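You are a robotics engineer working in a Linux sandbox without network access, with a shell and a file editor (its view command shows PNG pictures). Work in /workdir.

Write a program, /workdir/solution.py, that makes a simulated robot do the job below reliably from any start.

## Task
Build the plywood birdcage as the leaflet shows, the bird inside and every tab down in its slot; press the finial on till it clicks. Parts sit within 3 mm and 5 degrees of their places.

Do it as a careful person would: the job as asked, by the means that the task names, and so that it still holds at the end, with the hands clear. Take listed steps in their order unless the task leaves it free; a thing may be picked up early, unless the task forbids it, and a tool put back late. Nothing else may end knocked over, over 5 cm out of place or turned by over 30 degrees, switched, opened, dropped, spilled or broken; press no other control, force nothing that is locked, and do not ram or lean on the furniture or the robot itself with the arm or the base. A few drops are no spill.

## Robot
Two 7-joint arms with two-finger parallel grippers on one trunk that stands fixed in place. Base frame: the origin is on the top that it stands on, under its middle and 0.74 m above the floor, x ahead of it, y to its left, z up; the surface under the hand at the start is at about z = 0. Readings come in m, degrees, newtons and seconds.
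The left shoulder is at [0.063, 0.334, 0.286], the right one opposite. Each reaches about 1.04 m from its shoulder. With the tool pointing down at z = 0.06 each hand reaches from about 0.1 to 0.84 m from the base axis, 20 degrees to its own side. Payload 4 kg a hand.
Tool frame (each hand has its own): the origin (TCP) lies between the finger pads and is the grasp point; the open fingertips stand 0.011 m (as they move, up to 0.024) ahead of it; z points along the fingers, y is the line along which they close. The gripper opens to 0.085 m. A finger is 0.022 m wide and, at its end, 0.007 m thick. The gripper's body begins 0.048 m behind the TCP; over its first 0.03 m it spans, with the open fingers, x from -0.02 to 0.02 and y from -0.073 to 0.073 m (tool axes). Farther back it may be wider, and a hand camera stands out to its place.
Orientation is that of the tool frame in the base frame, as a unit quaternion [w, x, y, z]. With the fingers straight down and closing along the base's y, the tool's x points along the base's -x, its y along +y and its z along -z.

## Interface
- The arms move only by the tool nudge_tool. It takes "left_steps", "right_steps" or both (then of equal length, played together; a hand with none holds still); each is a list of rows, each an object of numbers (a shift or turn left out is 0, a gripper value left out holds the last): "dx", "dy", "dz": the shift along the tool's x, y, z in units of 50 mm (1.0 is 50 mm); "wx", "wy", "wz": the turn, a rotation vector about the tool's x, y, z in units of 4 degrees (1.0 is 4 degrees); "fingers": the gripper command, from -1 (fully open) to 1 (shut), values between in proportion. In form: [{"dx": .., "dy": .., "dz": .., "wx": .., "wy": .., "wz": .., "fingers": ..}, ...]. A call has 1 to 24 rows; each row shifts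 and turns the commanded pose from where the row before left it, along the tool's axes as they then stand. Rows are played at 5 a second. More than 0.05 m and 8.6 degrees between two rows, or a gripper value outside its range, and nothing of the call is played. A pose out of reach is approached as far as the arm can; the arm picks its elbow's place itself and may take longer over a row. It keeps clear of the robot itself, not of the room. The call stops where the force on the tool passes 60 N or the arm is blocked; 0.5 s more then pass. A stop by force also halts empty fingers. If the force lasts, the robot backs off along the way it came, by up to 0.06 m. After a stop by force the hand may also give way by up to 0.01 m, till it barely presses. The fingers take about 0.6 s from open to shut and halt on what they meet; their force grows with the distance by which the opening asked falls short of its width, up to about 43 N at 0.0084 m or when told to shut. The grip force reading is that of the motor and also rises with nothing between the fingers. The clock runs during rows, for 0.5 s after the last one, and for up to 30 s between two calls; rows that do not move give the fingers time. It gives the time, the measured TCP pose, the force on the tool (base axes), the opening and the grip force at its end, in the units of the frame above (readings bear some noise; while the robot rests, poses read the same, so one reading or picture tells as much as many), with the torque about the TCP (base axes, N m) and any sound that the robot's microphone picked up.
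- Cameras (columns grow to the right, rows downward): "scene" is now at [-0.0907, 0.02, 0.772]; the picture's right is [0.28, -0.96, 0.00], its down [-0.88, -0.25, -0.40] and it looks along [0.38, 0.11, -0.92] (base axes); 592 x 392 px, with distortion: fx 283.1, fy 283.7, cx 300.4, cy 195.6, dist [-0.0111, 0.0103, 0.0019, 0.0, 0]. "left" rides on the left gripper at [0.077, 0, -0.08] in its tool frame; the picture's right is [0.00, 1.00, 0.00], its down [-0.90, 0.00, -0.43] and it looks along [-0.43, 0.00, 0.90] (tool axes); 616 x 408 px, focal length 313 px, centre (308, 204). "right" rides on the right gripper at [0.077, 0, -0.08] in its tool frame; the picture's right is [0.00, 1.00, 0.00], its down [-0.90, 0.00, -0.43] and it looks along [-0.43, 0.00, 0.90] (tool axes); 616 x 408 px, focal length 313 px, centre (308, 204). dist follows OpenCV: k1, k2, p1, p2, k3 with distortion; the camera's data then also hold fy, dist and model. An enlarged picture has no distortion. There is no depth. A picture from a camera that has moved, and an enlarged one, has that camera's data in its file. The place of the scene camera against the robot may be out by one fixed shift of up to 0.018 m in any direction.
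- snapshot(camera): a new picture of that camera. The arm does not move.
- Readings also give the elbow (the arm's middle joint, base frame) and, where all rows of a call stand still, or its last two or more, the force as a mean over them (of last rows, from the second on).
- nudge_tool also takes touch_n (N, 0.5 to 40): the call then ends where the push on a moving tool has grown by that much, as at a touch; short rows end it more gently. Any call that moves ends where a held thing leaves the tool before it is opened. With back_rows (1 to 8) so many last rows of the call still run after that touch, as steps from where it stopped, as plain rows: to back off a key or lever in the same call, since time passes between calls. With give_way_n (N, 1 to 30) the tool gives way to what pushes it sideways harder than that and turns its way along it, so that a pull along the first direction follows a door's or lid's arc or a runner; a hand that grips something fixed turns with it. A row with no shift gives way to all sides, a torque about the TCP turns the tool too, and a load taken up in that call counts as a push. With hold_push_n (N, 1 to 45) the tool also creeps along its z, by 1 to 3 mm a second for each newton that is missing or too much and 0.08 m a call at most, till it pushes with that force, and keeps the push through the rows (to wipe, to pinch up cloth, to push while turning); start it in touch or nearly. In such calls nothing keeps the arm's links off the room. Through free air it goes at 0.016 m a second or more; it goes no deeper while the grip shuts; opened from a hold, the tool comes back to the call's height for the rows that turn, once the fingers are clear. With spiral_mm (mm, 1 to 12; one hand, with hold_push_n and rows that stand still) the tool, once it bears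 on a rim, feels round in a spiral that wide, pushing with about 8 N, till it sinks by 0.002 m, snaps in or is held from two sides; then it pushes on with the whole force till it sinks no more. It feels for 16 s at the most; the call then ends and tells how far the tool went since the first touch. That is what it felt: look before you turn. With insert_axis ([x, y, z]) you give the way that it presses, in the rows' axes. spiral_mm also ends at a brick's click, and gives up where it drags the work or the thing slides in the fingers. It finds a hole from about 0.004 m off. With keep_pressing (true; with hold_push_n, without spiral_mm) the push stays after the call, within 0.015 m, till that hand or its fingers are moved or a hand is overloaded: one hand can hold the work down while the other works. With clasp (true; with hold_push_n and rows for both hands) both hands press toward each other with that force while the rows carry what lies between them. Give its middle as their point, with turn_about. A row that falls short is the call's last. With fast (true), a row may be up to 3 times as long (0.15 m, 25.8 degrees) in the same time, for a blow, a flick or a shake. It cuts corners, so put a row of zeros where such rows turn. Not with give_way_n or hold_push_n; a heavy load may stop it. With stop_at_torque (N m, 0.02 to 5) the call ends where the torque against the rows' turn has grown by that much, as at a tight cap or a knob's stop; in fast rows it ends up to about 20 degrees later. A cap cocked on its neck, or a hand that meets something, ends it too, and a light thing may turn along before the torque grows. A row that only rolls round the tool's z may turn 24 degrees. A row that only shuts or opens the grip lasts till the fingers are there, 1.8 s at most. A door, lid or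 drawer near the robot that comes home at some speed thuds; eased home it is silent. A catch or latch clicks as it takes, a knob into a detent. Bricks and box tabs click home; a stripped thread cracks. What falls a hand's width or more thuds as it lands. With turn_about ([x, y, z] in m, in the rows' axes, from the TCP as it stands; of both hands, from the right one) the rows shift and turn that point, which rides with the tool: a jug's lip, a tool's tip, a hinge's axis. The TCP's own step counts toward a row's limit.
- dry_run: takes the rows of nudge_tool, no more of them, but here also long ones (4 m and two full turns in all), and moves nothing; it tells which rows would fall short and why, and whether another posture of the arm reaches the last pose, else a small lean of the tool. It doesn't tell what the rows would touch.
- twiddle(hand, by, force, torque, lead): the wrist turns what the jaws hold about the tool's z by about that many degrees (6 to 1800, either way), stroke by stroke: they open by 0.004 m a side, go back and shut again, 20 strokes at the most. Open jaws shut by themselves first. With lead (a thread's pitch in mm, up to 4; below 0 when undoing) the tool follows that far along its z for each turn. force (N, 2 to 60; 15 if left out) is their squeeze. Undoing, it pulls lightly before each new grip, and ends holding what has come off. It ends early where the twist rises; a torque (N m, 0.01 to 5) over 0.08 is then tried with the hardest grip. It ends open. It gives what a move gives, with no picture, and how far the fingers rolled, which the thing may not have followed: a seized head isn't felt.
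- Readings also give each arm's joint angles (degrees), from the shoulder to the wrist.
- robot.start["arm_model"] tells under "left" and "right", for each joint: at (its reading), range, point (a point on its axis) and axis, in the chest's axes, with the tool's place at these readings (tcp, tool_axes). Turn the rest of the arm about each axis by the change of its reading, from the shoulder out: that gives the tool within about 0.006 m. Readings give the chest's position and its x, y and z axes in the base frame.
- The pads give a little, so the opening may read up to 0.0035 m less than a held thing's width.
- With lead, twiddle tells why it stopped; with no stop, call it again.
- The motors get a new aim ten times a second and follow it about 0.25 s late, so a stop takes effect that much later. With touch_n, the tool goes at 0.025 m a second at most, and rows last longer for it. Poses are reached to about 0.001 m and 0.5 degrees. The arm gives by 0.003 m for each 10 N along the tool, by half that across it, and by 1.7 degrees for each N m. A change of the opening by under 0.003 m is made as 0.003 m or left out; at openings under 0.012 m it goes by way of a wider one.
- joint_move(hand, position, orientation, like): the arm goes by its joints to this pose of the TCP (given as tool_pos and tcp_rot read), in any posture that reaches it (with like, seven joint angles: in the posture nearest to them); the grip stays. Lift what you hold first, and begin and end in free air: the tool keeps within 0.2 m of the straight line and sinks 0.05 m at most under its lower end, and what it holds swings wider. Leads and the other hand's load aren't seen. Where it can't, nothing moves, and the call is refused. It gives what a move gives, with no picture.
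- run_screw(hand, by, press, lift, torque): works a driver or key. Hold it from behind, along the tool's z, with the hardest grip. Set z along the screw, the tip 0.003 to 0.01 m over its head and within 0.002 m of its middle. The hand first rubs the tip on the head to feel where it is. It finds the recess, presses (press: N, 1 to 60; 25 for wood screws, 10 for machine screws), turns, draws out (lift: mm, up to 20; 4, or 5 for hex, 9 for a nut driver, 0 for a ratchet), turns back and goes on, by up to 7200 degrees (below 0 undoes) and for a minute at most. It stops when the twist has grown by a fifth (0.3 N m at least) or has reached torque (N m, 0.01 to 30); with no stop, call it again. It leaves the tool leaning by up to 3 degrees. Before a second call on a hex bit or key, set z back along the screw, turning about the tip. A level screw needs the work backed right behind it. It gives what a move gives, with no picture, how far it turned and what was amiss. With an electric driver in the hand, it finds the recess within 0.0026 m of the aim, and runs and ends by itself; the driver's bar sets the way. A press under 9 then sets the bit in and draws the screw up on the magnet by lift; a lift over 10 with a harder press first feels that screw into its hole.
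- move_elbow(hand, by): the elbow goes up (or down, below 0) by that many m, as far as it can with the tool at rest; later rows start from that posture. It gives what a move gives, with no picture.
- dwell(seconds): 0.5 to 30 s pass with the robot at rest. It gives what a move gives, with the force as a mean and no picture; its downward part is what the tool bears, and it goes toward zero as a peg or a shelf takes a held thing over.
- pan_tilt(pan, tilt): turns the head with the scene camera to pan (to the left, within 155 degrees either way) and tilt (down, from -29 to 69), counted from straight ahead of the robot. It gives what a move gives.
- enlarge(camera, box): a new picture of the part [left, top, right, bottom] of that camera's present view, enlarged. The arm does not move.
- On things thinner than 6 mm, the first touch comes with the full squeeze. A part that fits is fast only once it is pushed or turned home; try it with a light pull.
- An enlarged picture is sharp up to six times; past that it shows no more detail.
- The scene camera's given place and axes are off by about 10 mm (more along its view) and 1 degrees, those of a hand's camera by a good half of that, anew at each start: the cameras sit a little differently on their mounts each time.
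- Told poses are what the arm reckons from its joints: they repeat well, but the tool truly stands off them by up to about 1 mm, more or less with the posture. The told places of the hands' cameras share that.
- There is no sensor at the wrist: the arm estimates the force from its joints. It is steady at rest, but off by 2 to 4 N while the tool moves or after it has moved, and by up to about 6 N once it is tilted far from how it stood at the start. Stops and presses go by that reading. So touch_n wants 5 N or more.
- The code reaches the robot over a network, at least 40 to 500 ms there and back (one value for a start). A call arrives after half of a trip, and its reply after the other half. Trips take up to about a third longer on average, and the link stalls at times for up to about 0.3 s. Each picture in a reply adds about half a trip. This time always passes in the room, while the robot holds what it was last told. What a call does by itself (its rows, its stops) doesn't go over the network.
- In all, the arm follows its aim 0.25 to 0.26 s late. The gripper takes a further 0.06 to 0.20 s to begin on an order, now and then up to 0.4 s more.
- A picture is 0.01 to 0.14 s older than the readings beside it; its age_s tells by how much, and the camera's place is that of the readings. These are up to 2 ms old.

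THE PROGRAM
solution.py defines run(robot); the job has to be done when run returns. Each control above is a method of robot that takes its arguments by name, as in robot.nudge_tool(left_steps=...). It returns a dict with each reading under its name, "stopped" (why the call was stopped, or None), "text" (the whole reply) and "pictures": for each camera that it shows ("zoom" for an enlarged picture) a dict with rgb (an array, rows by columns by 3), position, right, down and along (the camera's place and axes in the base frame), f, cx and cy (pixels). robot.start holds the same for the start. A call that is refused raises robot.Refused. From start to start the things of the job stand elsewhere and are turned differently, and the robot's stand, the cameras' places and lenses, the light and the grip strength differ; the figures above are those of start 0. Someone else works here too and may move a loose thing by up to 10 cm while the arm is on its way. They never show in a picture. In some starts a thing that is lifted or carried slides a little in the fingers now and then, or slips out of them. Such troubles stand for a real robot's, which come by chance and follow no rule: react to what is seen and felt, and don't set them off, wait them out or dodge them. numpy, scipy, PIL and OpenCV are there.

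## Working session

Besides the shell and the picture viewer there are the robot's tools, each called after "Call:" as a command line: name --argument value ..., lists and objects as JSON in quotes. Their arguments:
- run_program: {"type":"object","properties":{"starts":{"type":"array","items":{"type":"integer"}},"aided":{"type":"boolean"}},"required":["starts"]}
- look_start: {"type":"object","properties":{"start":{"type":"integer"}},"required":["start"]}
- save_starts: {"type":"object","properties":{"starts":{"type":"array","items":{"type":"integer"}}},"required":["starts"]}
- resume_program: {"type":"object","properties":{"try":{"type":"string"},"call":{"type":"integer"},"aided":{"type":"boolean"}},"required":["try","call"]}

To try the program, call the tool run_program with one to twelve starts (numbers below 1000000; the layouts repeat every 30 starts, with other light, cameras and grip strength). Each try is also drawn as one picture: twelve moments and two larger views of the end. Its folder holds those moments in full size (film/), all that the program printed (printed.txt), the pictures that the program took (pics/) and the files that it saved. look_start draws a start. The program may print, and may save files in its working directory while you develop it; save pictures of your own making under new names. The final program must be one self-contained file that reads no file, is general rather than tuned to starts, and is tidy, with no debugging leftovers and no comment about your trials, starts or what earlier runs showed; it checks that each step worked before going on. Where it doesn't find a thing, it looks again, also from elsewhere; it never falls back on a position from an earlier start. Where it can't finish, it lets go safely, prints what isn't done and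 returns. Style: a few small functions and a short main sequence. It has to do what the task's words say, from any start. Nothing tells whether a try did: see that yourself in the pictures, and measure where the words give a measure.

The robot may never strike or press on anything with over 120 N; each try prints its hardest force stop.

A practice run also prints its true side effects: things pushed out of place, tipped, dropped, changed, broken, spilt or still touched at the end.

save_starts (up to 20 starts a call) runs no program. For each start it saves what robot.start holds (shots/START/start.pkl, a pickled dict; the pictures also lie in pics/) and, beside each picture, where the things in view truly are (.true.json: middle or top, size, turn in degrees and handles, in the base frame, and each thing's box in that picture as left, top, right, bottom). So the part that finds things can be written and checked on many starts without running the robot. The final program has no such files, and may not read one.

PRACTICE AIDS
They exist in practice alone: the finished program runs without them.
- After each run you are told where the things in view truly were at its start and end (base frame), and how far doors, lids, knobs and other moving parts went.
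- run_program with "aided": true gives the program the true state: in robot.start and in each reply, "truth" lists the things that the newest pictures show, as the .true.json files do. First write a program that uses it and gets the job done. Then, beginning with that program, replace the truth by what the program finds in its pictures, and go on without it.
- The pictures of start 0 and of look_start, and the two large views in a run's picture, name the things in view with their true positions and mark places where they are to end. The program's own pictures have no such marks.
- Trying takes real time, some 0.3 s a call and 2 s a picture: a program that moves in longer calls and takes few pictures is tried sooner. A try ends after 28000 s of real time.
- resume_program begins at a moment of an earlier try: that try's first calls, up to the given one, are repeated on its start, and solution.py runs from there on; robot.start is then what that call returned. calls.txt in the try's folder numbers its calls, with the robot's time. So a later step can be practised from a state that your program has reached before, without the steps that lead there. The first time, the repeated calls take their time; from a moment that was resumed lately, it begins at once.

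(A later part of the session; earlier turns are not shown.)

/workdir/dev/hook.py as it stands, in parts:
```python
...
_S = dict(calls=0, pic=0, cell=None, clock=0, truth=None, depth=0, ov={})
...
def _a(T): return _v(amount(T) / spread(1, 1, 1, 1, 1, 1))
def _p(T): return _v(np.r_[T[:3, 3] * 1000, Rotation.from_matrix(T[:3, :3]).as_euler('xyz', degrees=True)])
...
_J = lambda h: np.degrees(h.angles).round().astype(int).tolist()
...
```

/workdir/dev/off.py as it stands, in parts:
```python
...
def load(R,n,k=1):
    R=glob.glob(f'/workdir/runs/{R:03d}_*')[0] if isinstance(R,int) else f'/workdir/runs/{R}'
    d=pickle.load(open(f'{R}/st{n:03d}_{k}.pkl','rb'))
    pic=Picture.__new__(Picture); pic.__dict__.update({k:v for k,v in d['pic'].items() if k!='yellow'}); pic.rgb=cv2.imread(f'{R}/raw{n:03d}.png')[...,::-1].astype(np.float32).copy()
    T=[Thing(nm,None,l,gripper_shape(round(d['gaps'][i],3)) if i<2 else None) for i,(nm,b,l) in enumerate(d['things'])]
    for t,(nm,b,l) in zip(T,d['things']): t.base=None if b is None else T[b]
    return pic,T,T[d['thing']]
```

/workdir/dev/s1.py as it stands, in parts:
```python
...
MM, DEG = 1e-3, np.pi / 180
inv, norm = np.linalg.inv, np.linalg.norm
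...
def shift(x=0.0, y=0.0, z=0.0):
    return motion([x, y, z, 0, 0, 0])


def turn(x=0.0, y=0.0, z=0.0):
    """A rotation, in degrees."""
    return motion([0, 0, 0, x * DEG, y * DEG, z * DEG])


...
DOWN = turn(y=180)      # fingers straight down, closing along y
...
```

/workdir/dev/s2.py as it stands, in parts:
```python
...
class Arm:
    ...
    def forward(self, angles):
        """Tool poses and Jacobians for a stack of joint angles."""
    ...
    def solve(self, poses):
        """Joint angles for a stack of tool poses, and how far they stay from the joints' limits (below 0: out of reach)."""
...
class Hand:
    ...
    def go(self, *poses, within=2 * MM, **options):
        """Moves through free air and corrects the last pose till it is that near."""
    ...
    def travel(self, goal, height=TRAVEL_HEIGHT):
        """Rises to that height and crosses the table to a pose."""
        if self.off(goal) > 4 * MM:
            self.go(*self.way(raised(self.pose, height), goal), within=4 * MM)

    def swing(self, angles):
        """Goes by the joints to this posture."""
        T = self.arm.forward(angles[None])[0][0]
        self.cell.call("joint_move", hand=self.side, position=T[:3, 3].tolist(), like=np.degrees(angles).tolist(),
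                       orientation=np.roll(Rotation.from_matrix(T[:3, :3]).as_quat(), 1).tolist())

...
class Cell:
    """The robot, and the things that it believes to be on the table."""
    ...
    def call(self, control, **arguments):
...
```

```bash
cd /workdir; cat dev/hook.py dev/main.py dev/mk.sh dev/mkx.sh dev/ed.py dev/lg.sh; cat dev/x20.py
```

```text
# ================================================================ development hooks (not in the final program)
import sys as _sys, pickle as _pickle, time as _time, os as _os, copyreg as _copyreg
_LOG = open('log.txt', 'w', buffering=1) if 'OFFLINE' not in globals() else _sys.stdout
_TR = open('trace.txt', 'w', buffering=1) if 'OFFLINE' not in globals() else _sys.stdout
_S = dict(calls=0, pic=0, cell=None, clock=0, truth=None, depth=0, ov={})
def _log(*a): print('%3d %5.0f' % (_S['calls'], _S['clock']), '  ' * _S['depth'], *a, file=_LOG)
def _v(v): return '[' + ' '.join('%.2f' % x for x in v) + ']'
def _a(T): return _v(amount(T) / spread(1, 1, 1, 1, 1, 1))
def _p(T): return _v(np.r_[T[:3, 3] * 1000, Rotation.from_matrix(T[:3, :3]).as_euler('xyz', degrees=True)])
def _overlay(pic, things, wanted):
    im = np.clip(pic.rgb[..., ::-1], 0, 255).astype(np.uint8).copy() if pic.n not in _S['ov'] else _S['ov'][pic.n]
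    pts, along, step = visible_edges(pic, things, wanted)
    if len(pts):
        at, across = edge_pixels(pic, apply(inv(pic.pose), pts), along @ pic.pose[:3, :3])
        for u, o in zip(at, find_edges(pic.showing(wanted[0]), at, across, step, 2.5)):
            cv2.circle(im, (int(u[0]*16), int(u[1]*16)), 10, (0,255,0) if abs(o) < 1.2 else (0,0,255), -1, cv2.LINE_AA, 4)
    _S['ov'] = {pic.n: im}
    cv2.imwrite('ov%03d.jpg' % pic.n, im)
_call = Cell.call
def _call2(self, control, **kw):
    _S['calls'] += 1; _S['cell'] = self
    r = _call(self, control, **kw)
    _S['clock'] = r.get('clock', _S['clock']); _S['truth'] = r.get('truth', _S['truth'])
    if control != 'enlarge':
        side = kw.get('hand') or ('left' if 'left_steps' in kw else 'right'); h = self.hands[side == 'right']
        print(_S['calls'], '%.1f' % _S['clock'], control[:5], side[0], len(kw.get(side + '_steps', [])), _p(h.pose), np.degrees(h.angles).round().astype(int).tolist(), 'elb', r.get(side + '_elbow'), 'F', r.get(side + '_contact_force'), 'gap', h.gap, str(r.get('stopped') or '')[:60], file=_TR)
    extra = [l for l in r['text'].split('\n') if not l.startswith(('left', 'right', 'clock', 'chest', 'head pan', 'hardest', 'stops so'))] if control != 'enlarge' else []
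    if [l for l in extra if 'changed by as much' not in l]: _log('!', control, ' | '.join(l[:130] for l in extra if 'changed by as much' not in l), [r.get(h + '_contact_force') for h in ('left', 'right') if h + '_steps' in kw], [k for k in r if k.startswith('sound')])
    return r
Cell.call = _call2
_picture = Cell.picture
def _picture2(self, *a):
    pic = _picture(self, *a); pic.n = _S['calls']; cv2.imwrite('ov%03d.jpg' % pic.n, pic.rgb[..., ::-1].astype(np.uint8)); return pic
Cell.picture = _picture2
def _dump(pic, things, thing, name):
    if getattr(pic, 'dumped', 0) < 4:
        pic.dumped = getattr(pic, 'dumped', 0) + 1; cv2.imwrite('raw%03d.png' % pic.n, pic.rgb[..., ::-1].astype(np.uint8)) if pic.dumped == 1 else 0
        _pickle.dump(dict(pic={k: v for k, v in pic.__dict__.items() if k != 'rgb'}, thing=things.index(thing), gaps=[h.gap for h in _S['cell'].hands],
                          things=[(t.name, things.index(t.base) if t.base else None, t.local) for t in things]), open('st%03d_%d.pkl' % (pic.n, pic.dumped), 'wb'))
_scan, _fit = scan, fit
def scan(pic, things, thing, span, tolerance, frame=None, wanted=None):
    _dump(pic, things, thing, 'scan'); b = thing.pose; r = _scan(pic, things, thing, span, tolerance, frame, wanted)
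    _S['last'] = pic, things, wanted or [t for t in things if t.rides_on(thing)]
    if not _S.get('quiet'): _log('scan', thing.name, '%.2f' % r, _a(inv(b) @ thing.pose))
    return r
def fit(pic, things, thing, slack, reach=2 * MM, frame=None, wanted=None):
    _dump(pic, things, thing, 'fit'); b = thing.pose; r = _fit(pic, things, thing, slack, reach, frame, wanted)
    if not _S.get('quiet'):
        _log('fit ', thing.name, '%.2f' % r, _a(inv(b) @ thing.pose), '->', _p(thing.pose)); _overlay(pic, things, wanted or [t for t in things if t.rides_on(thing)])
    return r
_best_of = best_of
def best_of(thing, guesses, judge, least=0.0):
    q = _S.get('quiet'); _S['quiet'] = 1; L = []; b = thing.pose; _S['last'] = None
    r = _best_of(thing, guesses, lambda: (L.append(judge()), L[-1])[1], least); _S['quiet'] = q
    _log('best', thing.name, _v(sorted(L)[::-1][:4]), 'moved %.1f' % (1000 * norm((b - thing.pose)[:3, 3])), _p(thing.pose))
    if _S['last']: _overlay(*_S['last'])
    return r
_NAMES = {'door': 'cage door', 'side': 'cage side', 'bird': 'yellow bird', 'finial': 'yellow finial', 'plinth': 'cage plinth'}
def _truth(part):
    L = [t for t in _S['truth'] or [] if t['name'] == _NAMES.get(part.name, part.name)]
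    if not L: return ''
    c = apply(part.pose, (part.shape.low + part.shape.high) / 2); t = min(L, key=lambda t: norm(t['centre'] - c))
    return 'TRUE %s-est %s yaw %s tilt %s' % (part.name, _v((t['centre'] - c) * 1000), t.get('yaw'), t.get('tilt'))
def _wrap(name, after=None):
    if name not in globals(): return
    f = globals()[name]
    def g(*a, **k):
        _log(name, *[x.name if isinstance(x, Thing) else x.part.name if isinstance(x, Job) else x.side if isinstance(x, Hand) else x for x in a if isinstance(x, (Thing, Job, Hand, int, float, tuple))])
        _S['depth'] += 1; c = _S['calls']
        try: r = f(*a, **k)
        except Trouble as e: _log('TROUBLE', e); raise
        finally: _S['depth'] -= 1
        if after: _log('  =', after(r, *a), 'calls', _S['calls'] - c)
        return r
    globals()[name] = g
def _wrap1(name, after):
    f = globals()[name]
    def g(*a, **k):
        c = _S['calls']; r = f(*a, **k); _log(name, after(r, *a), k or '', 'calls', _S['calls'] - c); return r
    globals()[name] = g
_J = lambda h: np.degrees(h.angles).round().astype(int).tolist()
_wrap('calibrate', lambda r, cell, hand, pl: _a(hand.mount) + _p(pl.pose) + _truth(pl))
_kind = lambda job: 'job' if job.how is HANDLING[job.part.name] else 'raise' if job.how is RAISING[job.part.name] else 'lay%d' % LAYING[job.part.name].index(job.how)
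_wrap1('plan', lambda r, cell, job, *a: '%s %s %s k%s seat %s on %s' % (_kind(job), job.part.name, job.hand.side, job.tried[-1][2], _p(job.seat.pose), job.base and job.base.name) if r else _kind(job) + ' NONE')
_wrap1('changes', lambda r, cell, job: str([p[:2].round(3).tolist() for p in r]))
_wrap('grasp', lambda r, job: 'gap %s inhand %s J %s %s' % (job.hand.gap, _a(job.part.local @ job.grip), _J(job.hand), _truth(job.part)))
_wrap1('settle', lambda r, job, height, off: str(off) + _a(inv(job.goal(height)) @ job.part.pose))
_wrap1('lower', lambda r, job, height, force: '%s %s %s %s' % (force, _a(inv(job.goal()) @ job.part.pose), job.hand.cell.reply[job.hand.side + '_contact_force'], _truth(job.part)))
for _n in ('measure_plate', 'measure_finial', 'measure_raised'): _wrap1(_n, lambda r, cell, job: 'inhand %s J %s %s' % (_a(job.part.local @ job.grip), _J(job.hand), _truth(job.part)))
_wrap1('carry', lambda r, cell, job, goal: 'at ' + _p(job.hand.pose))
_wrap1('let_go', lambda r, job, seat: _truth(job.part))
_wrap1('sits_right', lambda r, cell, job: str(r) + _truth(job.part))
for _n in ('pick', 'insert', 'spot_finial', 'regroup', 'regrip', 'set_down', 'search', 'press', 'withdraw'): _wrap(_n)

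def _save(cell, jobs, k):
    T = cell.things; ix = lambda t: T.index(t) if t else None
    _pickle.dump(dict(calls=_S['calls'], k=k, things=[(t.name, ix(t.base), t.local) for t in T],
                      start=_S['start'], corr=[h.mount for h in cell.hands], scene=cell.correction, clutter=cell.clutter,
                      working=cell.hands.index(cell.working)), open('job%d.pkl' % k, 'wb'))
    _log('SAVED job', k, 'at call', _S['calls'])
def _load(robot, path):
    d = _pickle.load(open(path, 'rb')); now = robot.start
    class R: start = d['start']
    cell = Cell(R); cell.robot = robot; _S.update(calls=d['calls'], start=d['start'], cell=cell)
    cell.reply = now if 'left_tool_pos' in now else robot.dwell(seconds=0.5)
    for h, c in zip(cell.hands, d['corr']): h.mount = c; h.update()
    jobs = unpack(cell)
    for t, (name, b, local) in list(zip(cell.things, d['things']))[2:]: t.base, t.local = None if b is None else cell.things[b], local
    cell.correction, cell.clutter, cell.working = d['scene'], d['clutter'], cell.hands[d['working']]
    return cell, jobs, d['k']


def run(robot):
    if RESUME:
        cell, jobs, first = _load(robot, RESUME)
    else:
        _S['start'] = robot.start
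        cell, first = Cell(robot), 0
        jobs = unpack(cell)
        survey(cell)
    try:
            if first <= k < LAST:
                _save(cell, jobs, k)
                persist(cell, put_in, job)
        print('ALL DONE', cell.clicked)
    except Trouble as e:
        print('FAILED', job.part.name, e)
    withdraw(cell)
#!/bin/bash
# usage: mk.sh [resume pickle] [last]
cd /workdir; cat dev/s1.py dev/s2.py dev/s3.py dev/hook.py dev/main.py > solution.py
if [ -n "$1" ] && [ "$1" != "-" ]; then echo "RESUME = '/workdir/$1'" >> solution.py; else echo "RESUME = None" >> solution.py; fi
echo "LAST = ${2:-9}" >> solution.py; python3 -m py_compile solution.py
#!/bin/bash
cd /workdir; cat dev/s1.py dev/s2.py dev/s3.py dev/hook.py dev/$1.py > solution.py; echo "RESUME = '/workdir/$2'" >> solution.py; python3 -m py_compile solution.py
def sub(f,a,b):
    f='/workdir/dev/'+f; s=open(f).read(); assert s.count(a)==1,(f,a,s.count(a)); open(f,'w').write(s.replace(a,b))
def between(f,a,b,new):
    f='/workdir/dev/'+f; s=open(f).read(); i=s.index(a); j=s.index(b,i) if b else len(s); open(f,'w').write(s[:i]+new+s[j:])
#!/bin/bash
# lg.sh RUNDIR FROM TO [pattern to drop]
awk -v a=$2 -v b=$3 '$1>=a && $1<=b' $1/log.txt | grep -vE "${4:-scan (plinth|stand|board)|settle (left|right)|check_grip|SAVED|changed \[}" | sed -e 's/  */ /g; s/\([[ ]\)-\?0\.00\b/\10/g' | cut -c1-210


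def run(robot):
    _S['start'] = robot.start
    cell = Cell(robot); jobs = unpack(cell); survey(cell)
    rng = np.random.default_rng(int(abs(cell.named('plinth').pose[0, 3]) * 1e6))
    T = cell.things
    for k, job in [(k, jobs[k]) for k in (7, 6, 5, 0)]:
        try:
            before = cell.overview(REGION)
            if not plan(cell, job): continue
            pick(cell, job); hand = job.hand
            rows = []
            hand.play = lambda r, **o: rows.extend(r) or 'x'
            try: hand.travel(raised(job.over(0) @ job.aside(job.grip)))
            except Trouble: pass
            del hand.play
            i = int(rng.integers(0, len(rows))) if rng.random() < .6 else int(rng.integers(0, 4))
            rows[i]['fingers'] = 1 - 2 * (job.how.width + 11) / 85
            hand.play(rows[:i + 3]); at = hand.pose
            robot.dwell(seconds=1); _S['calls'] += 1
            job.part.put(None, shift(x=-1))
            after = cell.overview(REGION)
            name = _NAMES.get(job.part.name, job.part.name)
            L = [t for t in _S['truth'] if t['name'] == name]
            known = [apply(t.pose, (t.shape.low + t.shape.high) / 2) for t in T if t.name == job.part.name] + _S.setdefault('old', [])
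            L = [t for t in L if min(norm(t['centre'] - c) for c in known) > 0.008] or L
            print(k, name, 'row', i, 'of', len(rows), 'at', at[:3, 3].round(3), [{a: t.get(a) for a in ('centre', 'yaw', 'tilt')} for t in L])
            pics = []
            if L:
                c = np.array(L[0]['centre']); _S['old'].append(c)
                hand = cell.hands[int(c[1] < 0.03)]
                poses = [shift(*c[:2], 0.22) @ turn(z=yaw) @ DOWN @ shift(-0.015) for yaw in range(0, 360, 10)]
                angles, margin = hand.arm.solve(poses)
                for wrist in (-60, 60):
                    hand.travel(poses[(np.abs(angles[:, 6] - wrist * DEG) + 10 * (margin < 3 * DEG)).argmin()], lift=wrist < 0)
                    pics.append(hand.look(c + np.array(list(product((-.085, .085), (-.085, .085), (0,))))))
            _pickle.dump(dict(before=before.__dict__, after=after.__dict__, pics=[p.__dict__ for p in pics], truth=L, at=at, thing=T.index(job.part), gaps=[h.gap for h in cell.hands],
                              home=job.home.pose, clutter=cell.clutter, things=[(t.name, T.index(t.base) if t.base else None, t.local) for t in T]), open('fall%d.pkl' % k, 'wb'))
        except Trouble as e:
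            print(k, 'trouble', e)
            job.hand.fingers(job.opening); job.hand.go(raised(job.hand.pose)); job.part.put(None, shift(x=-1))
```

```bash
cd /workdir; ls runs | tail -8; d=$(ls -d runs/036*24* | head -1); echo $d; sed -n 1,3p $d/calls.txt; dev/lg.sh $d 362 392 | cut -c1-260
```

```text
034_start4
035_start0
035_start11
035_start14
036_start0
036_start24
036_start3
037_start3
runs/036_start24
1 8.2 s joint_move
2 16.0 s joint_move
3 16.1 s enlarge
362 720 carry at [353.90 5.90 235.60 -179.68 -0.18 -157.74] calls 3
363 720 best plinth [0.74 0.74] moved 1.6 [354.93 4.80 0.04 0.04 -0.03 -67.40]
365 723 best plinth [0.75] moved 0.4 [354.80 4.71 0.39 0.01 -0.03 -67.37]
365 723 fit spiked arch 0.52 [0.07 -0.13 0 0 0 0] -> [354.64 4.85 114.39 0.03 0.01 -157.37]
365 723 scan finial 0.88 [0 0 0 0 0 0]
365 723 measure_finial inhand [0.40 0 -0.56 0 0.05 0] J [6, 53, -87, 92, 53, 86, 107] TRUE finial-est [0.54 0.13 0.90] yaw 91.0 tilt 1 {'afresh': False} calls 2
367 726 settle (0, 0)[0.06 0.23 -0.29 0.10 -0.18 -0.03] calls 1
368 728 lower 7 [0.20 0.82 0.51 0.10 -0.18 -0.03] [-0.5, 1.2, 2.8] TRUE finial-est [0.54 0.33 0.20] yaw 91.0 tilt 1 calls 1
370 730 let_go TRUE finial-est [0.38 0.12 0.71] yaw 92.0 tilt 0 calls 2
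370 730 press finial
388 751 best plinth [0.87] moved 0.3 [354.63 4.90 0.34 0 0 -67.39]
388 751 scan finial 1.00 [0 0 0.50 0 0 0]
388 751 fit finial 0.97 [-0.15 -0.04 0.55 -0.04 0.02 0] -> [354.39 4.89 163.39 -0.04 0.02 22.62]
388 751 sits_right TrueTRUE finial-est [0.49 0.01 0.76] yaw 92.0 tilt 0 calls 2
388 751 plan job finial right k0 seat [354.51 4.99 162.34 0 0 22.61] on spiked arch calls 0
388 751 pick finial
392 756 best plinth [0.74 0.74] moved 0.6 [355.06 4.47 -0.02 0.04 -0.02 -67.39]
```

```bash
cd /workdir; cut -c1-190 runs/037_start3/trace.txt | head -70; grep SAVED runs/036_start24/log.txt
```

```text
294 660.7 nudge l 24 [344.20 239.90 303.40 179.84 0.03 -71.77] [-53, 29, -101, 106, 28, 81, 18] elb [0.1671, 0.4962, 0.6581] F [-0.6, 0.7, -0.7] gap 0.0179 
295 665.7 nudge l 21 [259.90 566.50 343.40 179.79 0.10 49.90] [-123, 21, -96, 98, 20, 84, -25] elb [-0.0281, 0.4419, 0.682] F [0.7, -0.9, 0.0] gap 0.0179 
296 671.0 joint l 0 [259.70 565.70 342.50 179.94 0.15 49.90] [-68, 1, -19, 99, 0, 80, 0] elb [0.0561, 0.3351, 0.7072] F [-0.5, 1.1, -1.4] gap 0.0179 
297 673.0 joint r 0 [259.90 -566.30 342.50 -179.95 -0.10 -49.69] [-74, 1, -24, 100, 0, 80, 0] elb [0.0551, -0.3331, 0.7069] F [-0.2, 0.1, 0.7] gap 0.0179 
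299 675.3 joint l 0 [259.70 565.70 342.40 179.99 0.26 49.90] [-68, 1, -19, 99, 0, 80, 0] elb [0.0561, 0.3351, 0.7072] F [-0.5, 1.0, -1.5] gap 0.0179 
300 679.8 nudge r 17 [477.10 -47.10 259.30 179.89 0.03 29.55] [6, 38, -54, 76, 30, 80, -28] elb [0.3171, -0.313, 0.6189] F [-1.3, 1.7, 0.1] gap 0.0179 
302 686.8 joint l 0 [259.70 565.60 342.40 179.99 0.26 49.90] [-68, 1, -19, 99, 0, 80, 0] elb [0.0561, 0.3351, 0.7072] F [-0.5, 1.2, -1.2] gap 0.0179 
303 688.3 nudge r 1 [477.30 -47.40 259.30 180.00 0.00 29.43] [5, 38, -54, 76, 30, 80, -28] elb [0.3169, -0.314, 0.619] F [-1.9, 2.2, 0.5] gap 0.0319 
304 690.9 nudge r 9 [462.80 -39.00 263.60 -179.53 20.24 85.23] [21, 49, -56, 60, 45, 107, 19] elb [0.3581, -0.2249, 0.5639] F [1.3, -1.1, 0.7] gap 0.0319 
305 699.5 nudge r 5 [463.50 -37.00 70.20 179.48 19.87 84.23] [20, 62, -51, 76, 52, 85, 7] elb [0.4091, -0.2119, 0.49] F [1.3, 0.7, 2.1] gap 0.0319 
307 701.3 nudge r 1 [462.90 -38.70 66.30 -179.70 19.66 84.62] [19, 62, -51, 76, 52, 84, 7] elb [0.4109, -0.2148, 0.4868] F [-0.3, 0.8, 1.9] gap 0.0319 
308 703.8 nudge r 6 [461.10 -52.10 28.30 -180.00 20.14 83.99] [18, 65, -50, 80, 55, 80, 5] elb [0.421, -0.218, 0.4699] F [-0.9, 0.6, 1.6] gap 0.0319 
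309 705.2 nudge r 3 [461.50 -52.10 25.70 -180.00 20.14 83.99] [18, 65, -50, 80, 55, 80, 5] elb [0.422, -0.217, 0.4679] F [-0.7, -0.8, 6.5] gap 0.0319 
310 706.8 nudge r 1 [462.00 -51.30 26.70 179.85 19.81 83.97] [18, 65, -50, 80, 55, 80, 5] elb [0.422, -0.218, 0.469] F [0.6, 1.7, 5.9] gap 0.0176 
311 708.4 nudge r 4 [461.90 -52.40 54.90 179.76 19.89 83.95] [18, 62, -51, 79, 53, 82, 6] elb [0.4139, -0.2221, 0.4868] F [-0.7, 0.7, 0.2] gap 0.0176 
312 709.5 nudge r 1 [462.40 -51.10 56.00 179.93 19.90 83.98] [18, 62, -51, 79, 53, 82, 6] elb [0.413, -0.221, 0.4869] F [-0.9, 1.0, 0.1] gap 0.0176 
313 711.4 joint l 0 [259.70 565.70 342.40 179.99 0.26 49.90] [-68, 1, -18, 99, 0, 80, 0] elb [0.0561, 0.3351, 0.7072] F [-0.6, 1.1, -1.2] gap 0.0179 
314 713.0 nudge r 4 [449.40 -75.40 83.40 179.85 19.71 90.06] [15, 57, -53, 86, 53, 81, 10] elb [0.3999, -0.246, 0.519] F [0.4, 1.2, 1.9] gap 0.0176 
315 715.1 nudge r 2 [449.80 -74.80 51.10 -179.37 20.12 90.28] [16, 61, -52, 86, 55, 80, 8] elb [0.4129, -0.2391, 0.497] F [0.5, 1.8, 2.7] gap 0.0176 
316 718.3 nudge r 12 [450.00 -74.80 26.60 179.99 19.87 89.92] [16, 62, -50, 87, 57, 77, 7] elb [0.418, -0.234, 0.485] F [-0.7, -0.3, 8.4] gap 0.0176 
317 720.0 nudge r 1 [449.80 -74.70 26.60 -179.90 19.95 90.10] [16, 62, -50, 87, 57, 77, 7] elb [0.418, -0.234, 0.485] F [-0.4, 0.7, 2.3] gap 0.0319 
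318 721.4 nudge r 3 [449.50 -59.10 66.30 -179.90 19.79 90.10] [18, 59, -51, 84, 53, 81, 9] elb [0.4047, -0.229, 0.5041] F [-1.0, 1.6, 0.6] gap 0.0319 
319 722.4 nudge r 1 [449.70 -59.40 68.60 -179.90 19.95 90.10] [18, 59, -51, 84, 53, 81, 9] elb [0.4051, -0.229, 0.5061] F [-1.4, 0.5, 1.0] gap 0.0319 
320 724.2 joint l 0 [259.70 565.70 342.40 179.99 0.26 49.90] [-68, 1, -18, 99, 0, 80, 0] elb [0.0561, 0.3351, 0.7072] F [-0.4, 1.0, -1.3] gap 0.0179 
321 728.4 nudge r 16 [466.90 -72.90 260.50 179.66 -0.38 29.80] [2, 34, -52, 81, 28, 77, -26] elb [0.2939, -0.328, 0.6359] F [-0.8, 1.7, 2.6] gap 0.0319 
323 732.6 joint l 0 [259.70 565.70 342.40 179.99 0.26 49.90] [-68, 1, -18, 99, 0, 80, 0] elb [0.0561, 0.3351, 0.7072] F [-0.6, 0.8, -1.3] gap 0.0179 
324 733.6 nudge r 1 [466.80 -72.80 260.60 179.66 -0.38 29.91] [2, 34, -52, 81, 28, 77, -25] elb [0.2939, -0.328, 0.6359] F [-0.7, 1.7, 2.7] gap 0.0319 
325 739.5 nudge r 24 [450.10 -111.50 268.50 -177.80 33.48 -83.24] [-23, 23, -40, 102, -22, 55, -86] elb [0.2059, -0.3981, 0.6751] F [1.5, -0.1, 1.5] gap 0.0319 
326 740.6 nudge r 1 [449.30 -112.50 268.90 179.77 34.90 -89.65] [-24, 22, -40, 103, -25, 54, -89] elb [0.1999, -0.3981, 0.6771] F [0.3, 0.3, -0.2] gap 0.0319 
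327 749.6 nudge r 5 [449.50 -112.80 65.20 179.76 34.90 -89.14] [-20, 47, -37, 115, -24, 22, -74] elb [0.3459, -0.4392, 0.574] F [0.8, -1.4, 1.5] gap 0.0319 
329 751.4 nudge r 1 [450.50 -109.70 60.80 179.94 34.90 -88.58] [-19, 48, -37, 115, -24, 21, -74] elb [0.3509, -0.436, 0.5709] F [-0.4, -0.5, 0.2] gap 0.0319 
330 753.8 nudge r 6 [449.20 -86.80 28.20 179.81 34.90 -88.45] [-15, 53, -37, 115, -24, 15, -73] elb [0.38, -0.425, 0.5421] F [0.6, -1.1, 2.0] gap 0.0319 
331 755.3 nudge r 3 [449.10 -86.70 25.40 179.94 34.90 -88.58] [-16, 54, -37, 115, -24, 15, -73] elb [0.3821, -0.426, 0.539] F [0.5, -1.9, 5.9] gap 0.0319 
332 757.1 nudge r 1 [448.50 -86.70 26.10 179.93 34.80 -88.32] [-15, 53, -36, 115, -24, 15, -73] elb [0.3821, -0.424, 0.54] F [-1.1, -1.5, 7.0] gap 0.0176 
333 758.7 nudge r 4 [448.90 -87.10 54.30 -179.98 34.72 -88.30] [-15, 49, -36, 115, -25, 19, -74] elb [0.3612, -0.419, 0.5661] F [-0.6, -0.7, -1.3] gap 0.0176 
334 760.6 joint l 0 [259.70 565.70 342.30 179.99 0.26 49.90] [-68, 1, -18, 99, 0, 80, 0] elb [0.0561, 0.3351, 0.7072] F [-0.5, 1.0, -1.3] gap 0.0179 
335 766.3 nudge r 24 [403.60 -93.30 100.00 128.44 -14.82 177.06] [-17, 47, -22, 119, -59, 44, -136] elb [0.3508, -0.4239, 0.5749] F [1.1, -0.1, 0.0] gap 0.0176 
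336 770.7 nudge r 17 [370.10 -98.40 110.00 179.71 -67.00 90.00] [-4, 52, 9, 132, -83, 73, -175] elb [0.3919, -0.3557, 0.543] F [-1.1, -1.2, 0.8] gap 0.0176 
337 774.0 nudge r 4 [370.10 -97.90 46.80 -179.66 -66.97 89.48] [-4, 63, 7, 128, -86, 72, -167] elb [0.4349, -0.3619, 0.475] F [1.7, -1.6, 0.9] gap 0.0176 
338 777.0 nudge r 12 [369.50 -97.80 28.70 -179.72 -66.23 89.72] [-4, 66, 7, 128, -88, 72, -166] elb [0.4419, -0.3609, 0.4589] F [0.3, -0.8, 2.7] gap 0.0176 stopped in row 11 (right hand): th
339 778.2 nudge r 1 [369.90 -98.50 29.50 179.66 -66.57 90.22] [-4, 66, 7, 128, -88, 72, -165] elb [0.4431, -0.3632, 0.4569] F [0.9, 1.0, 4.1] gap 0.0316 
340 779.7 nudge r 3 [370.70 -140.00 46.20 179.54 -66.75 90.40] [-9, 63, 11, 127, -80, 74, -168] elb [0.43, -0.3929, 0.4751] F [0.4, -0.7, -0.3] gap 0.0316 
341 781.5 joint l 0 [259.70 565.70 342.40 179.99 0.26 49.90] [-68, 1, -18, 99, 0, 80, 0] elb [0.0561, 0.3351, 0.7072] F [-0.3, 0.8, -1.2] gap 0.0179 
342 783.9 nudge r 24 [369.30 -139.90 183.00 179.08 -67.11 91.10] [25, 57, 64, 132, -73, 118, -175] elb [0.388, -0.1869, 0.508] F [-0.1, -2.5, -1.8] gap 0.0316 
343 789.6 nudge r 24 [381.20 -123.50 161.40 109.49 8.90 -144.31] [9, 54, 21, 100, -56, 100, -93] elb [0.398, -0.2842, 0.5323] F [0.2, -1.7, -0.1] gap 0.0316 
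344 794.8 nudge r 22 [391.70 -107.00 141.20 -162.69 56.53 -13.09] [8, 54, 0, 83, -34, 93, -16] elb [0.3981, -0.2879, 0.533] F [1.3, -2.5, 1.5] gap 0.0316 
345 798.6 nudge r 11 [384.70 -67.10 259.50 -179.92 0.22 40.13] [34, 18, -6, 94, 2, 68, -1] elb [0.1698, -0.263, 0.6862] F [-1.3, 0.0, 1.1] gap 0.0316 
347 804.7 nudge r 16 [259.50 -565.80 343.30 179.99 -0.26 -50.16] [-13, -2, 36, 101, 1, 80, -1] elb [0.051, -0.335, 0.7071] F [0.7, -1.1, -0.7] gap 0.0316 
348 807.5 joint r 0 [259.80 -566.40 342.00 179.99 -0.26 -50.16] [-13, -1, 36, 101, 1, 80, -1] elb [0.0531, -0.3351, 0.707] F [-1.2, -1.1, 0.9] gap 0.0316 
349 808.8 nudge l 1 [259.70 565.70 342.40 179.99 0.26 49.90] [-68, 1, -18, 99, 0, 80, 0] elb [0.0561, 0.3351, 0.7072] F [-0.5, 0.6, -1.2] gap 0.0319 
350 814.8 nudge l 22 [370.30 -80.80 258.70 179.99 0.11 -8.26] [26, 40, -52, 74, 30, 81, -68] elb [0.3009, 0.222, 0.614] F [0.2, 0.2, -0.2] gap 0.0319 
351 823.9 nudge l 5 [370.20 -82.30 69.90 -179.89 0.12 -8.26] [28, 52, -45, 89, 42, 57, -77] elb [0.3539, 0.1821, 0.548] F [-1.4, -0.9, 0.4] gap 0.0319 
353 825.7 nudge l 1 [370.60 -80.70 64.90 -179.63 -0.32 -7.68] [28, 52, -44, 90, 42, 56, -78] elb [0.3531, 0.1799, 0.5469] F [-0.8, -1.3, 0.7] gap 0.0319 
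354 828.1 nudge l 5 [370.40 -81.20 24.90 179.66 -0.14 -7.22] [29, 55, -41, 91, 44, 51, -80] elb [0.363, 0.1671, 0.529] F [-1.4, 0.4, 1.0] gap 0.0319 
355 829.5 nudge l 1 [370.50 -80.90 24.60 179.66 -0.14 -7.22] [29, 55, -41, 91, 44, 51, -80] elb [0.363, 0.1671, 0.529] F [-1.3, 0.6, 0.9] gap 0.0176 
356 831.2 nudge l 4 [370.70 -81.20 54.90 179.66 -0.14 -7.22] [28, 53, -44, 90, 43, 54, -79] elb [0.3571, 0.179, 0.543] F [-0.2, -0.5, 0.0] gap 0.0176 
357 833.8 joint r 0 [259.80 -566.40 342.00 179.99 -0.26 -50.16] [-13, -1, 36, 101, 1, 80, -1] elb [0.0531, -0.3351, 0.707] F [-1.2, -0.9, 1.0] gap 0.0316 
358 837.2 nudge l 12 [268.10 13.60 239.90 -179.88 0.22 4.47] [15, 23, -56, 102, 20, 66, -82] elb [0.2151, 0.2958, 0.6747] F [-0.2, -0.9, -0.1] gap 0.0176 
360 840.8 nudge l 1 [269.00 13.60 222.40 179.66 0.01 4.93] [16, 24, -55, 105, 22, 63, -84] elb [0.2209, 0.2921, 0.673] F [-1.1, -0.1, 1.0] gap 0.0176 
362 842.8 nudge l 1 [268.70 13.50 203.20 -179.77 0.11 4.36] [17, 26, -54, 106, 24, 60, -86] elb [0.2342, 0.2852, 0.666] F [-1.0, 0.4, 0.7] gap 0.0176 
363 843.8 nudge l 1 [269.30 13.90 198.40 -179.77 0.10 4.93] [18, 26, -54, 107, 24, 60, -86] elb [0.2359, 0.2832, 0.665] F [-2.1, 0.3, 0.3] gap 0.0176 
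364 844.8 nudge l 1 [269.80 12.70 198.60 -179.77 0.10 4.93] [18, 26, -54, 106, 24, 60, -86] elb [0.2369, 0.2821, 0.6651] F [-2.4, 0.7, 0.1] gap 0.0176 
365 845.9 nudge l 1 [268.60 13.20 198.60 -179.77 0.10 4.93] [18, 26, -54, 107, 24, 60, -86] elb [0.2349, 0.283, 0.665] F [-1.6, 0.6, 0.1] gap 0.0176 
366 848.1 nudge l 8 [268.40 12.80 187.40 -179.77 0.10 4.93] [19, 27, -53, 108, 25, 58, -87] elb [0.2398, 0.278, 0.6631] F [-3.2, -0.8, 1.6] gap 0.0176 stopped in row 7 (left hand): the force
367 849.4 nudge l 1 [268.80 13.30 187.40 -179.77 0.10 4.93] [18, 27, -53, 108, 25, 58, -87] elb [0.2398, 0.278, 0.6631] F [-2.7, -0.9, 0.7] gap 0.0325 
368 850.9 nudge l 3 [268.60 13.60 232.40 -179.88 0.11 4.93] [16, 23, -55, 103, 21, 65, -83] elb [0.217, 0.2931, 0.6751] F [-0.8, 0.2, -0.9] gap 0.0325 
369 852.2 nudge l 1 [269.60 13.00 228.80 -179.76 0.22 4.36] [16, 24, -55, 103, 21, 64, -83] elb [0.22, 0.2921, 0.6731] F [-0.7, 1.0, 0.9] gap 0.0325 
370 853.6 nudge l 1 [269.70 13.10 229.00 -179.76 0.22 4.36] [16, 24, -55, 103, 21, 64, -83] elb [0.22, 0.2921, 0.6731] F [-0.6, 1.1, 0.9] gap 0.0 
371 856.7 nudge l 9 [270.00 12.10 213.90 179.42 -0.20 4.93] [17, 24, -54, 106, 22, 61, -84] elb [0.222, 0.288, 0.672] F [0.2, 0.9, 1.9] gap 0.0 stopped in row 9 (left hand): the force on the
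372 857.7 nudge l 1 [269.00 14.40 228.70 -179.66 -0.01 4.36] [17, 23, -54, 104, 21, 64, -82] elb [0.2171, 0.291, 0.6741] F [0.1, 1.3, -1.1] gap 0.0 
 56   122  SAVED job 0 at call 56
 82   160  SAVED job 1 at call 82
112   216  SAVED job 2 at call 112
142   275  SAVED job 3 at call 142
170   329  SAVED job 4 at call 170
202   387  SAVED job 5 at call 202
229   440  SAVED job 6 at call 229
255   483  SAVED job 7 at call 255
284   533  SAVED job 8 at call 284
```

```bash
cd /workdir; cat > dev/x30.py <<'EOF'


def run(robot):
    _S['start'] = robot.start
    cell = Cell(robot)
    P = np.array([-50, 12, 0, 88, 0, 80, 0]) * DEG
    for h in cell.hands:
        h.swing(P); print(h.side, 'swing', _J(h), _p(h.pose))
    h = cell.hands[0]
    for x, y, yaw, lean in ((0.35, 0.0, 0, 0), (0.35, 0.0, 150, 0), (0.5, -0.1, -60, 0), (0.25, 0.1, 90, 0), (0.4, 0.05, 90, 40), (0.4, 0.05, -90, 40)):
        goal = shift(x, y, 0.28) @ turn(z=yaw) @ turn(y=lean) @ DOWN
        try: h.travel(goal)
        except Trouble as e: print(e)
        print('model', np.degrees(h.arm.solve([goal])[0][0]).round(), 'real', _J(h), cell.reply['left_elbow'], cell.reply['clock'])
        for by in (0.3,):
            try:
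                b = h.pose
                r = cell.call('move_elbow', hand='left', by=by)
                print('   elbow', _J(h), r['left_elbow'], r['clock'], _a(inv(b) @ h.pose), r['stopped'], [l for l in r['text'].split('\n') if not l.startswith(('left', 'right', 'clock', 'chest', 'head'))])
            except Trouble as e: print('   ', e)
        h.go(shift(z=-0.05) @ h.pose); h.go(shift(z=0.05) @ h.pose); print('   after', _J(h))
    h.travel(h.arm.forward(P[None])[0][0]); print(_J(h))
    r = cell.call('move_elbow', hand='left', by=0.3); print(_J(h))
    h.swing(P); print(_J(h))
EOF
dev/mkx.sh x30 none
```

```text
(no output)
```

Call:
run_program --starts '[0]'

```text
start 0: the program ran to its end; ended at 86 s after 32 calls; force stops 0; side effects: none; picture: runs/038_start0/film.png
truly, at the start (base frame, m): cage plinth middle [0.333, 0.126, 0.009], turned -162.0 degrees; cage door middle [0.18, 0.29, 0.06], turned -63.0 degrees; cage side middle [0.234, 0.316, 0.06], turned -63.0 degrees; cage side middle [0.287, 0.343, 0.06], turned -63.0 degrees; cage side middle [0.341, 0.37, 0.06], turned -63.0 degrees; yellow bird middle [0.377, -0.066, 0.04], turned -74.0 degrees; roof frame middle [0.298, -0.116, 0.025], turned -74.0 degrees; slotted arch middle [0.437, -0.076, 0.035], turned -74.0 degrees; spiked arch middle [0.495, -0.059, 0.04], turned -74.0 degrees; yellow finial middle [0.223, 0.053, 0.008], turned 25.0 degrees; parts board middle [0.377, -0.093, 0.011], turned -74.0 degrees; slotted stand middle [0.261, 0.33, 0.009], turned -63.0 degrees; birdcage leaflet middle [0.647, 0.117, 0.133], turned -90.0 degrees; dark arm middle [0.388, -0.268, 0.008], turned 0.0 degrees; button tin middle [0.383, 0.7, 0.008], turned -110.0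 degrees; tape dispenser middle [0.678, 0.63, 0.036], turned -76.0 degrees
truly, at the end (base frame, m): cage plinth middle [0.333, 0.126, 0.009], turned -162.0 degrees; cage door middle [0.18, 0.29, 0.06], turned -63.0 degrees; cage side middle [0.234, 0.316, 0.06], turned -63.0 degrees; cage side middle [0.287, 0.343, 0.06], turned -63.0 degrees; cage side middle [0.341, 0.37, 0.06], turned -63.0 degrees; yellow bird middle [0.377, -0.066, 0.04], turned -74.0 degrees; roof frame middle [0.298, -0.116, 0.025], turned -74.0 degrees; slotted arch middle [0.437, -0.076, 0.035], turned -74.0 degrees; spiked arch middle [0.495, -0.059, 0.04], turned -74.0 degrees; yellow finial middle [0.223, 0.053, 0.008], turned 25.0 degrees; winder foot middle [0.368, -0.573, 0.01], turned -90.0 degrees; ribbon reel middle [0.268, 0.7, 0.008], turned -75.0 degrees; button tin middle [0.383, 0.7, 0.008], turned -110.0 degrees; peg board middle [0.381, -0.808, 0.013], turned -90.0 degrees; cross foot middle [0.368, -0.398, 0.01], turned 0.0 degrees; skein winder leaflet middle [0.647, -0.573, 0.133], turned -90.0 degrees
truly, parts that move: pink mailer right inner wall turns from 90 (shut) to 0 (open) degrees: 0 at the start, 0 to 0 on the way, 0 at the end; pink mailer right wall top turns from 90 (shut) to 0 (open) degrees: -0 at the start, -0 to -0 on the way, -0 at the end
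left swing [-47, 12, 3, 88, -1, 80, 0] [316.80 633.50 333.40 180.00 0.00 50.16]
right swing [-50, 12, 0, 88, 0, 80, 0] [316.50 -633.40 333.80 180.00 0.00 -50.05]
model [ 49.  19.   0.  88.  -0.  73. 131.] real [13, 29, -55, 87, 24, 77, 110] [0.253, 0.293, 0.658] 25.3
   elbow [40, 20, -11, 88, 4, 73, 128] [0.1711, 0.243, 0.6821] 27.6 [-0.90 0.10 -0.20 0.00 -0.00 -0.11] None []
   after [41, 20, -10, 88, 3, 73, 128]
model [ 49.  19.   0.  88.  -0.  73. -19.] real [61, 19, 17, 88, -6, 73, -13] [0.1342, 0.2089, 0.6818] 35.1
   elbow [61, 19, 17, 88, -6, 73, -13] [0.1342, 0.2089, 0.6818] 36.0 [0.09 -0.05 0.00 -0.00 0.00 0.22] None []
   after [62, 19, 18, 88, -6, 73, -13]
model [  44.   46.    0.   43.   -0.   92. -164.] real [59, 49, 46, 44, -33, 96, -149] [0.23, 0.0581, 0.5581] 43.4
   elbow [54, 47, 30, 43, -22, 94, -154] [0.245, 0.0809, 0.5709] 45.0 [0.11 0.41 0.50 0.00 0.00 0.16] None []
   after [54, 47, 30, 44, -21, 93, -154]
model [ 50.   1.   0. 111.  -0.  68.  40.] real [41, 1, -9, 111, 0, 68, 40] [0.0691, 0.3302, 0.7068] 54.6
   elbow [41, 1, -9, 111, 0, 68, 39] [0.069, 0.329, 0.707] 55.5 [0.40 -0.20 0.10 -0.08 0.08 -0.16] None []
   after [41, 1, -10, 111, 0, 68, 39]
model [ 13.  13.   0. 112. -49.  56. 106.] real [12, 13, -1, 112, -48, 56, 105] [0.1529, 0.315, 0.696] 60.6
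   elbow [12, 13, -1, 112, -48, 56, 105] [0.1521, 0.3149, 0.6961] 61.5 [0.06 0.50 -0.07 -0.00 0.00 -0.00] None []
   after [14, 13, 1, 112, -48, 56, 105]
model [  55.   42.    0.   62.   23.  108. -144.] real [78, 50, 55, 64, -4, 104, -118] [0.134, 0.0139, 0.5539] 72.4
   elbow [66, 43, 24, 63, 12, 105, -133] [0.184, 0.0672, 0.5901] 74.3 [-0.63 -0.10 0.13 0.12 0.03 0.13] None []
   after [66, 43, 25, 63, 11, 105, -133]
[-18, 13, 40, 89, -8, 81, 9]
[-18, 13, 40, 89, -8, 81, 9]
[-49, 12, 0, 88, 0, 80, 0]
```

```bash
cd /workdir; python3 - <<'EOF'
import json,glob,collections
seen=collections.defaultdict(list)
for f in sorted(glob.glob('shots/*/pics/*scene*.true.json')):
    d=json.load(open(f)); L=d if isinstance(d,list) else d.get('things',d)
    for t in L:
        c=t.get('centre') or t.get('middle') or t.get('top'); s=t.get('size')
        if c and s and c[2]+s[2]/2>0.12: seen[t['name']].append((f.split('/')[1],[round(x,2) for x in c],[round(x,2) for x in s]))
for k,v in seen.items(): print(k,len(v),v[:4])
EOF
```

```text
birdcage leaflet 30 [('0', [0.65, 0.12, 0.13], [0.42, 0.19, 0.27]), ('1', [0.59, 0.04, 0.13], [0.42, 0.19, 0.27]), ('10', [0.59, 0.04, 0.13], [0.42, 0.19, 0.27]), ('11', [0.58, -0.02, 0.13], [0.42, 0.19, 0.27])]
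```

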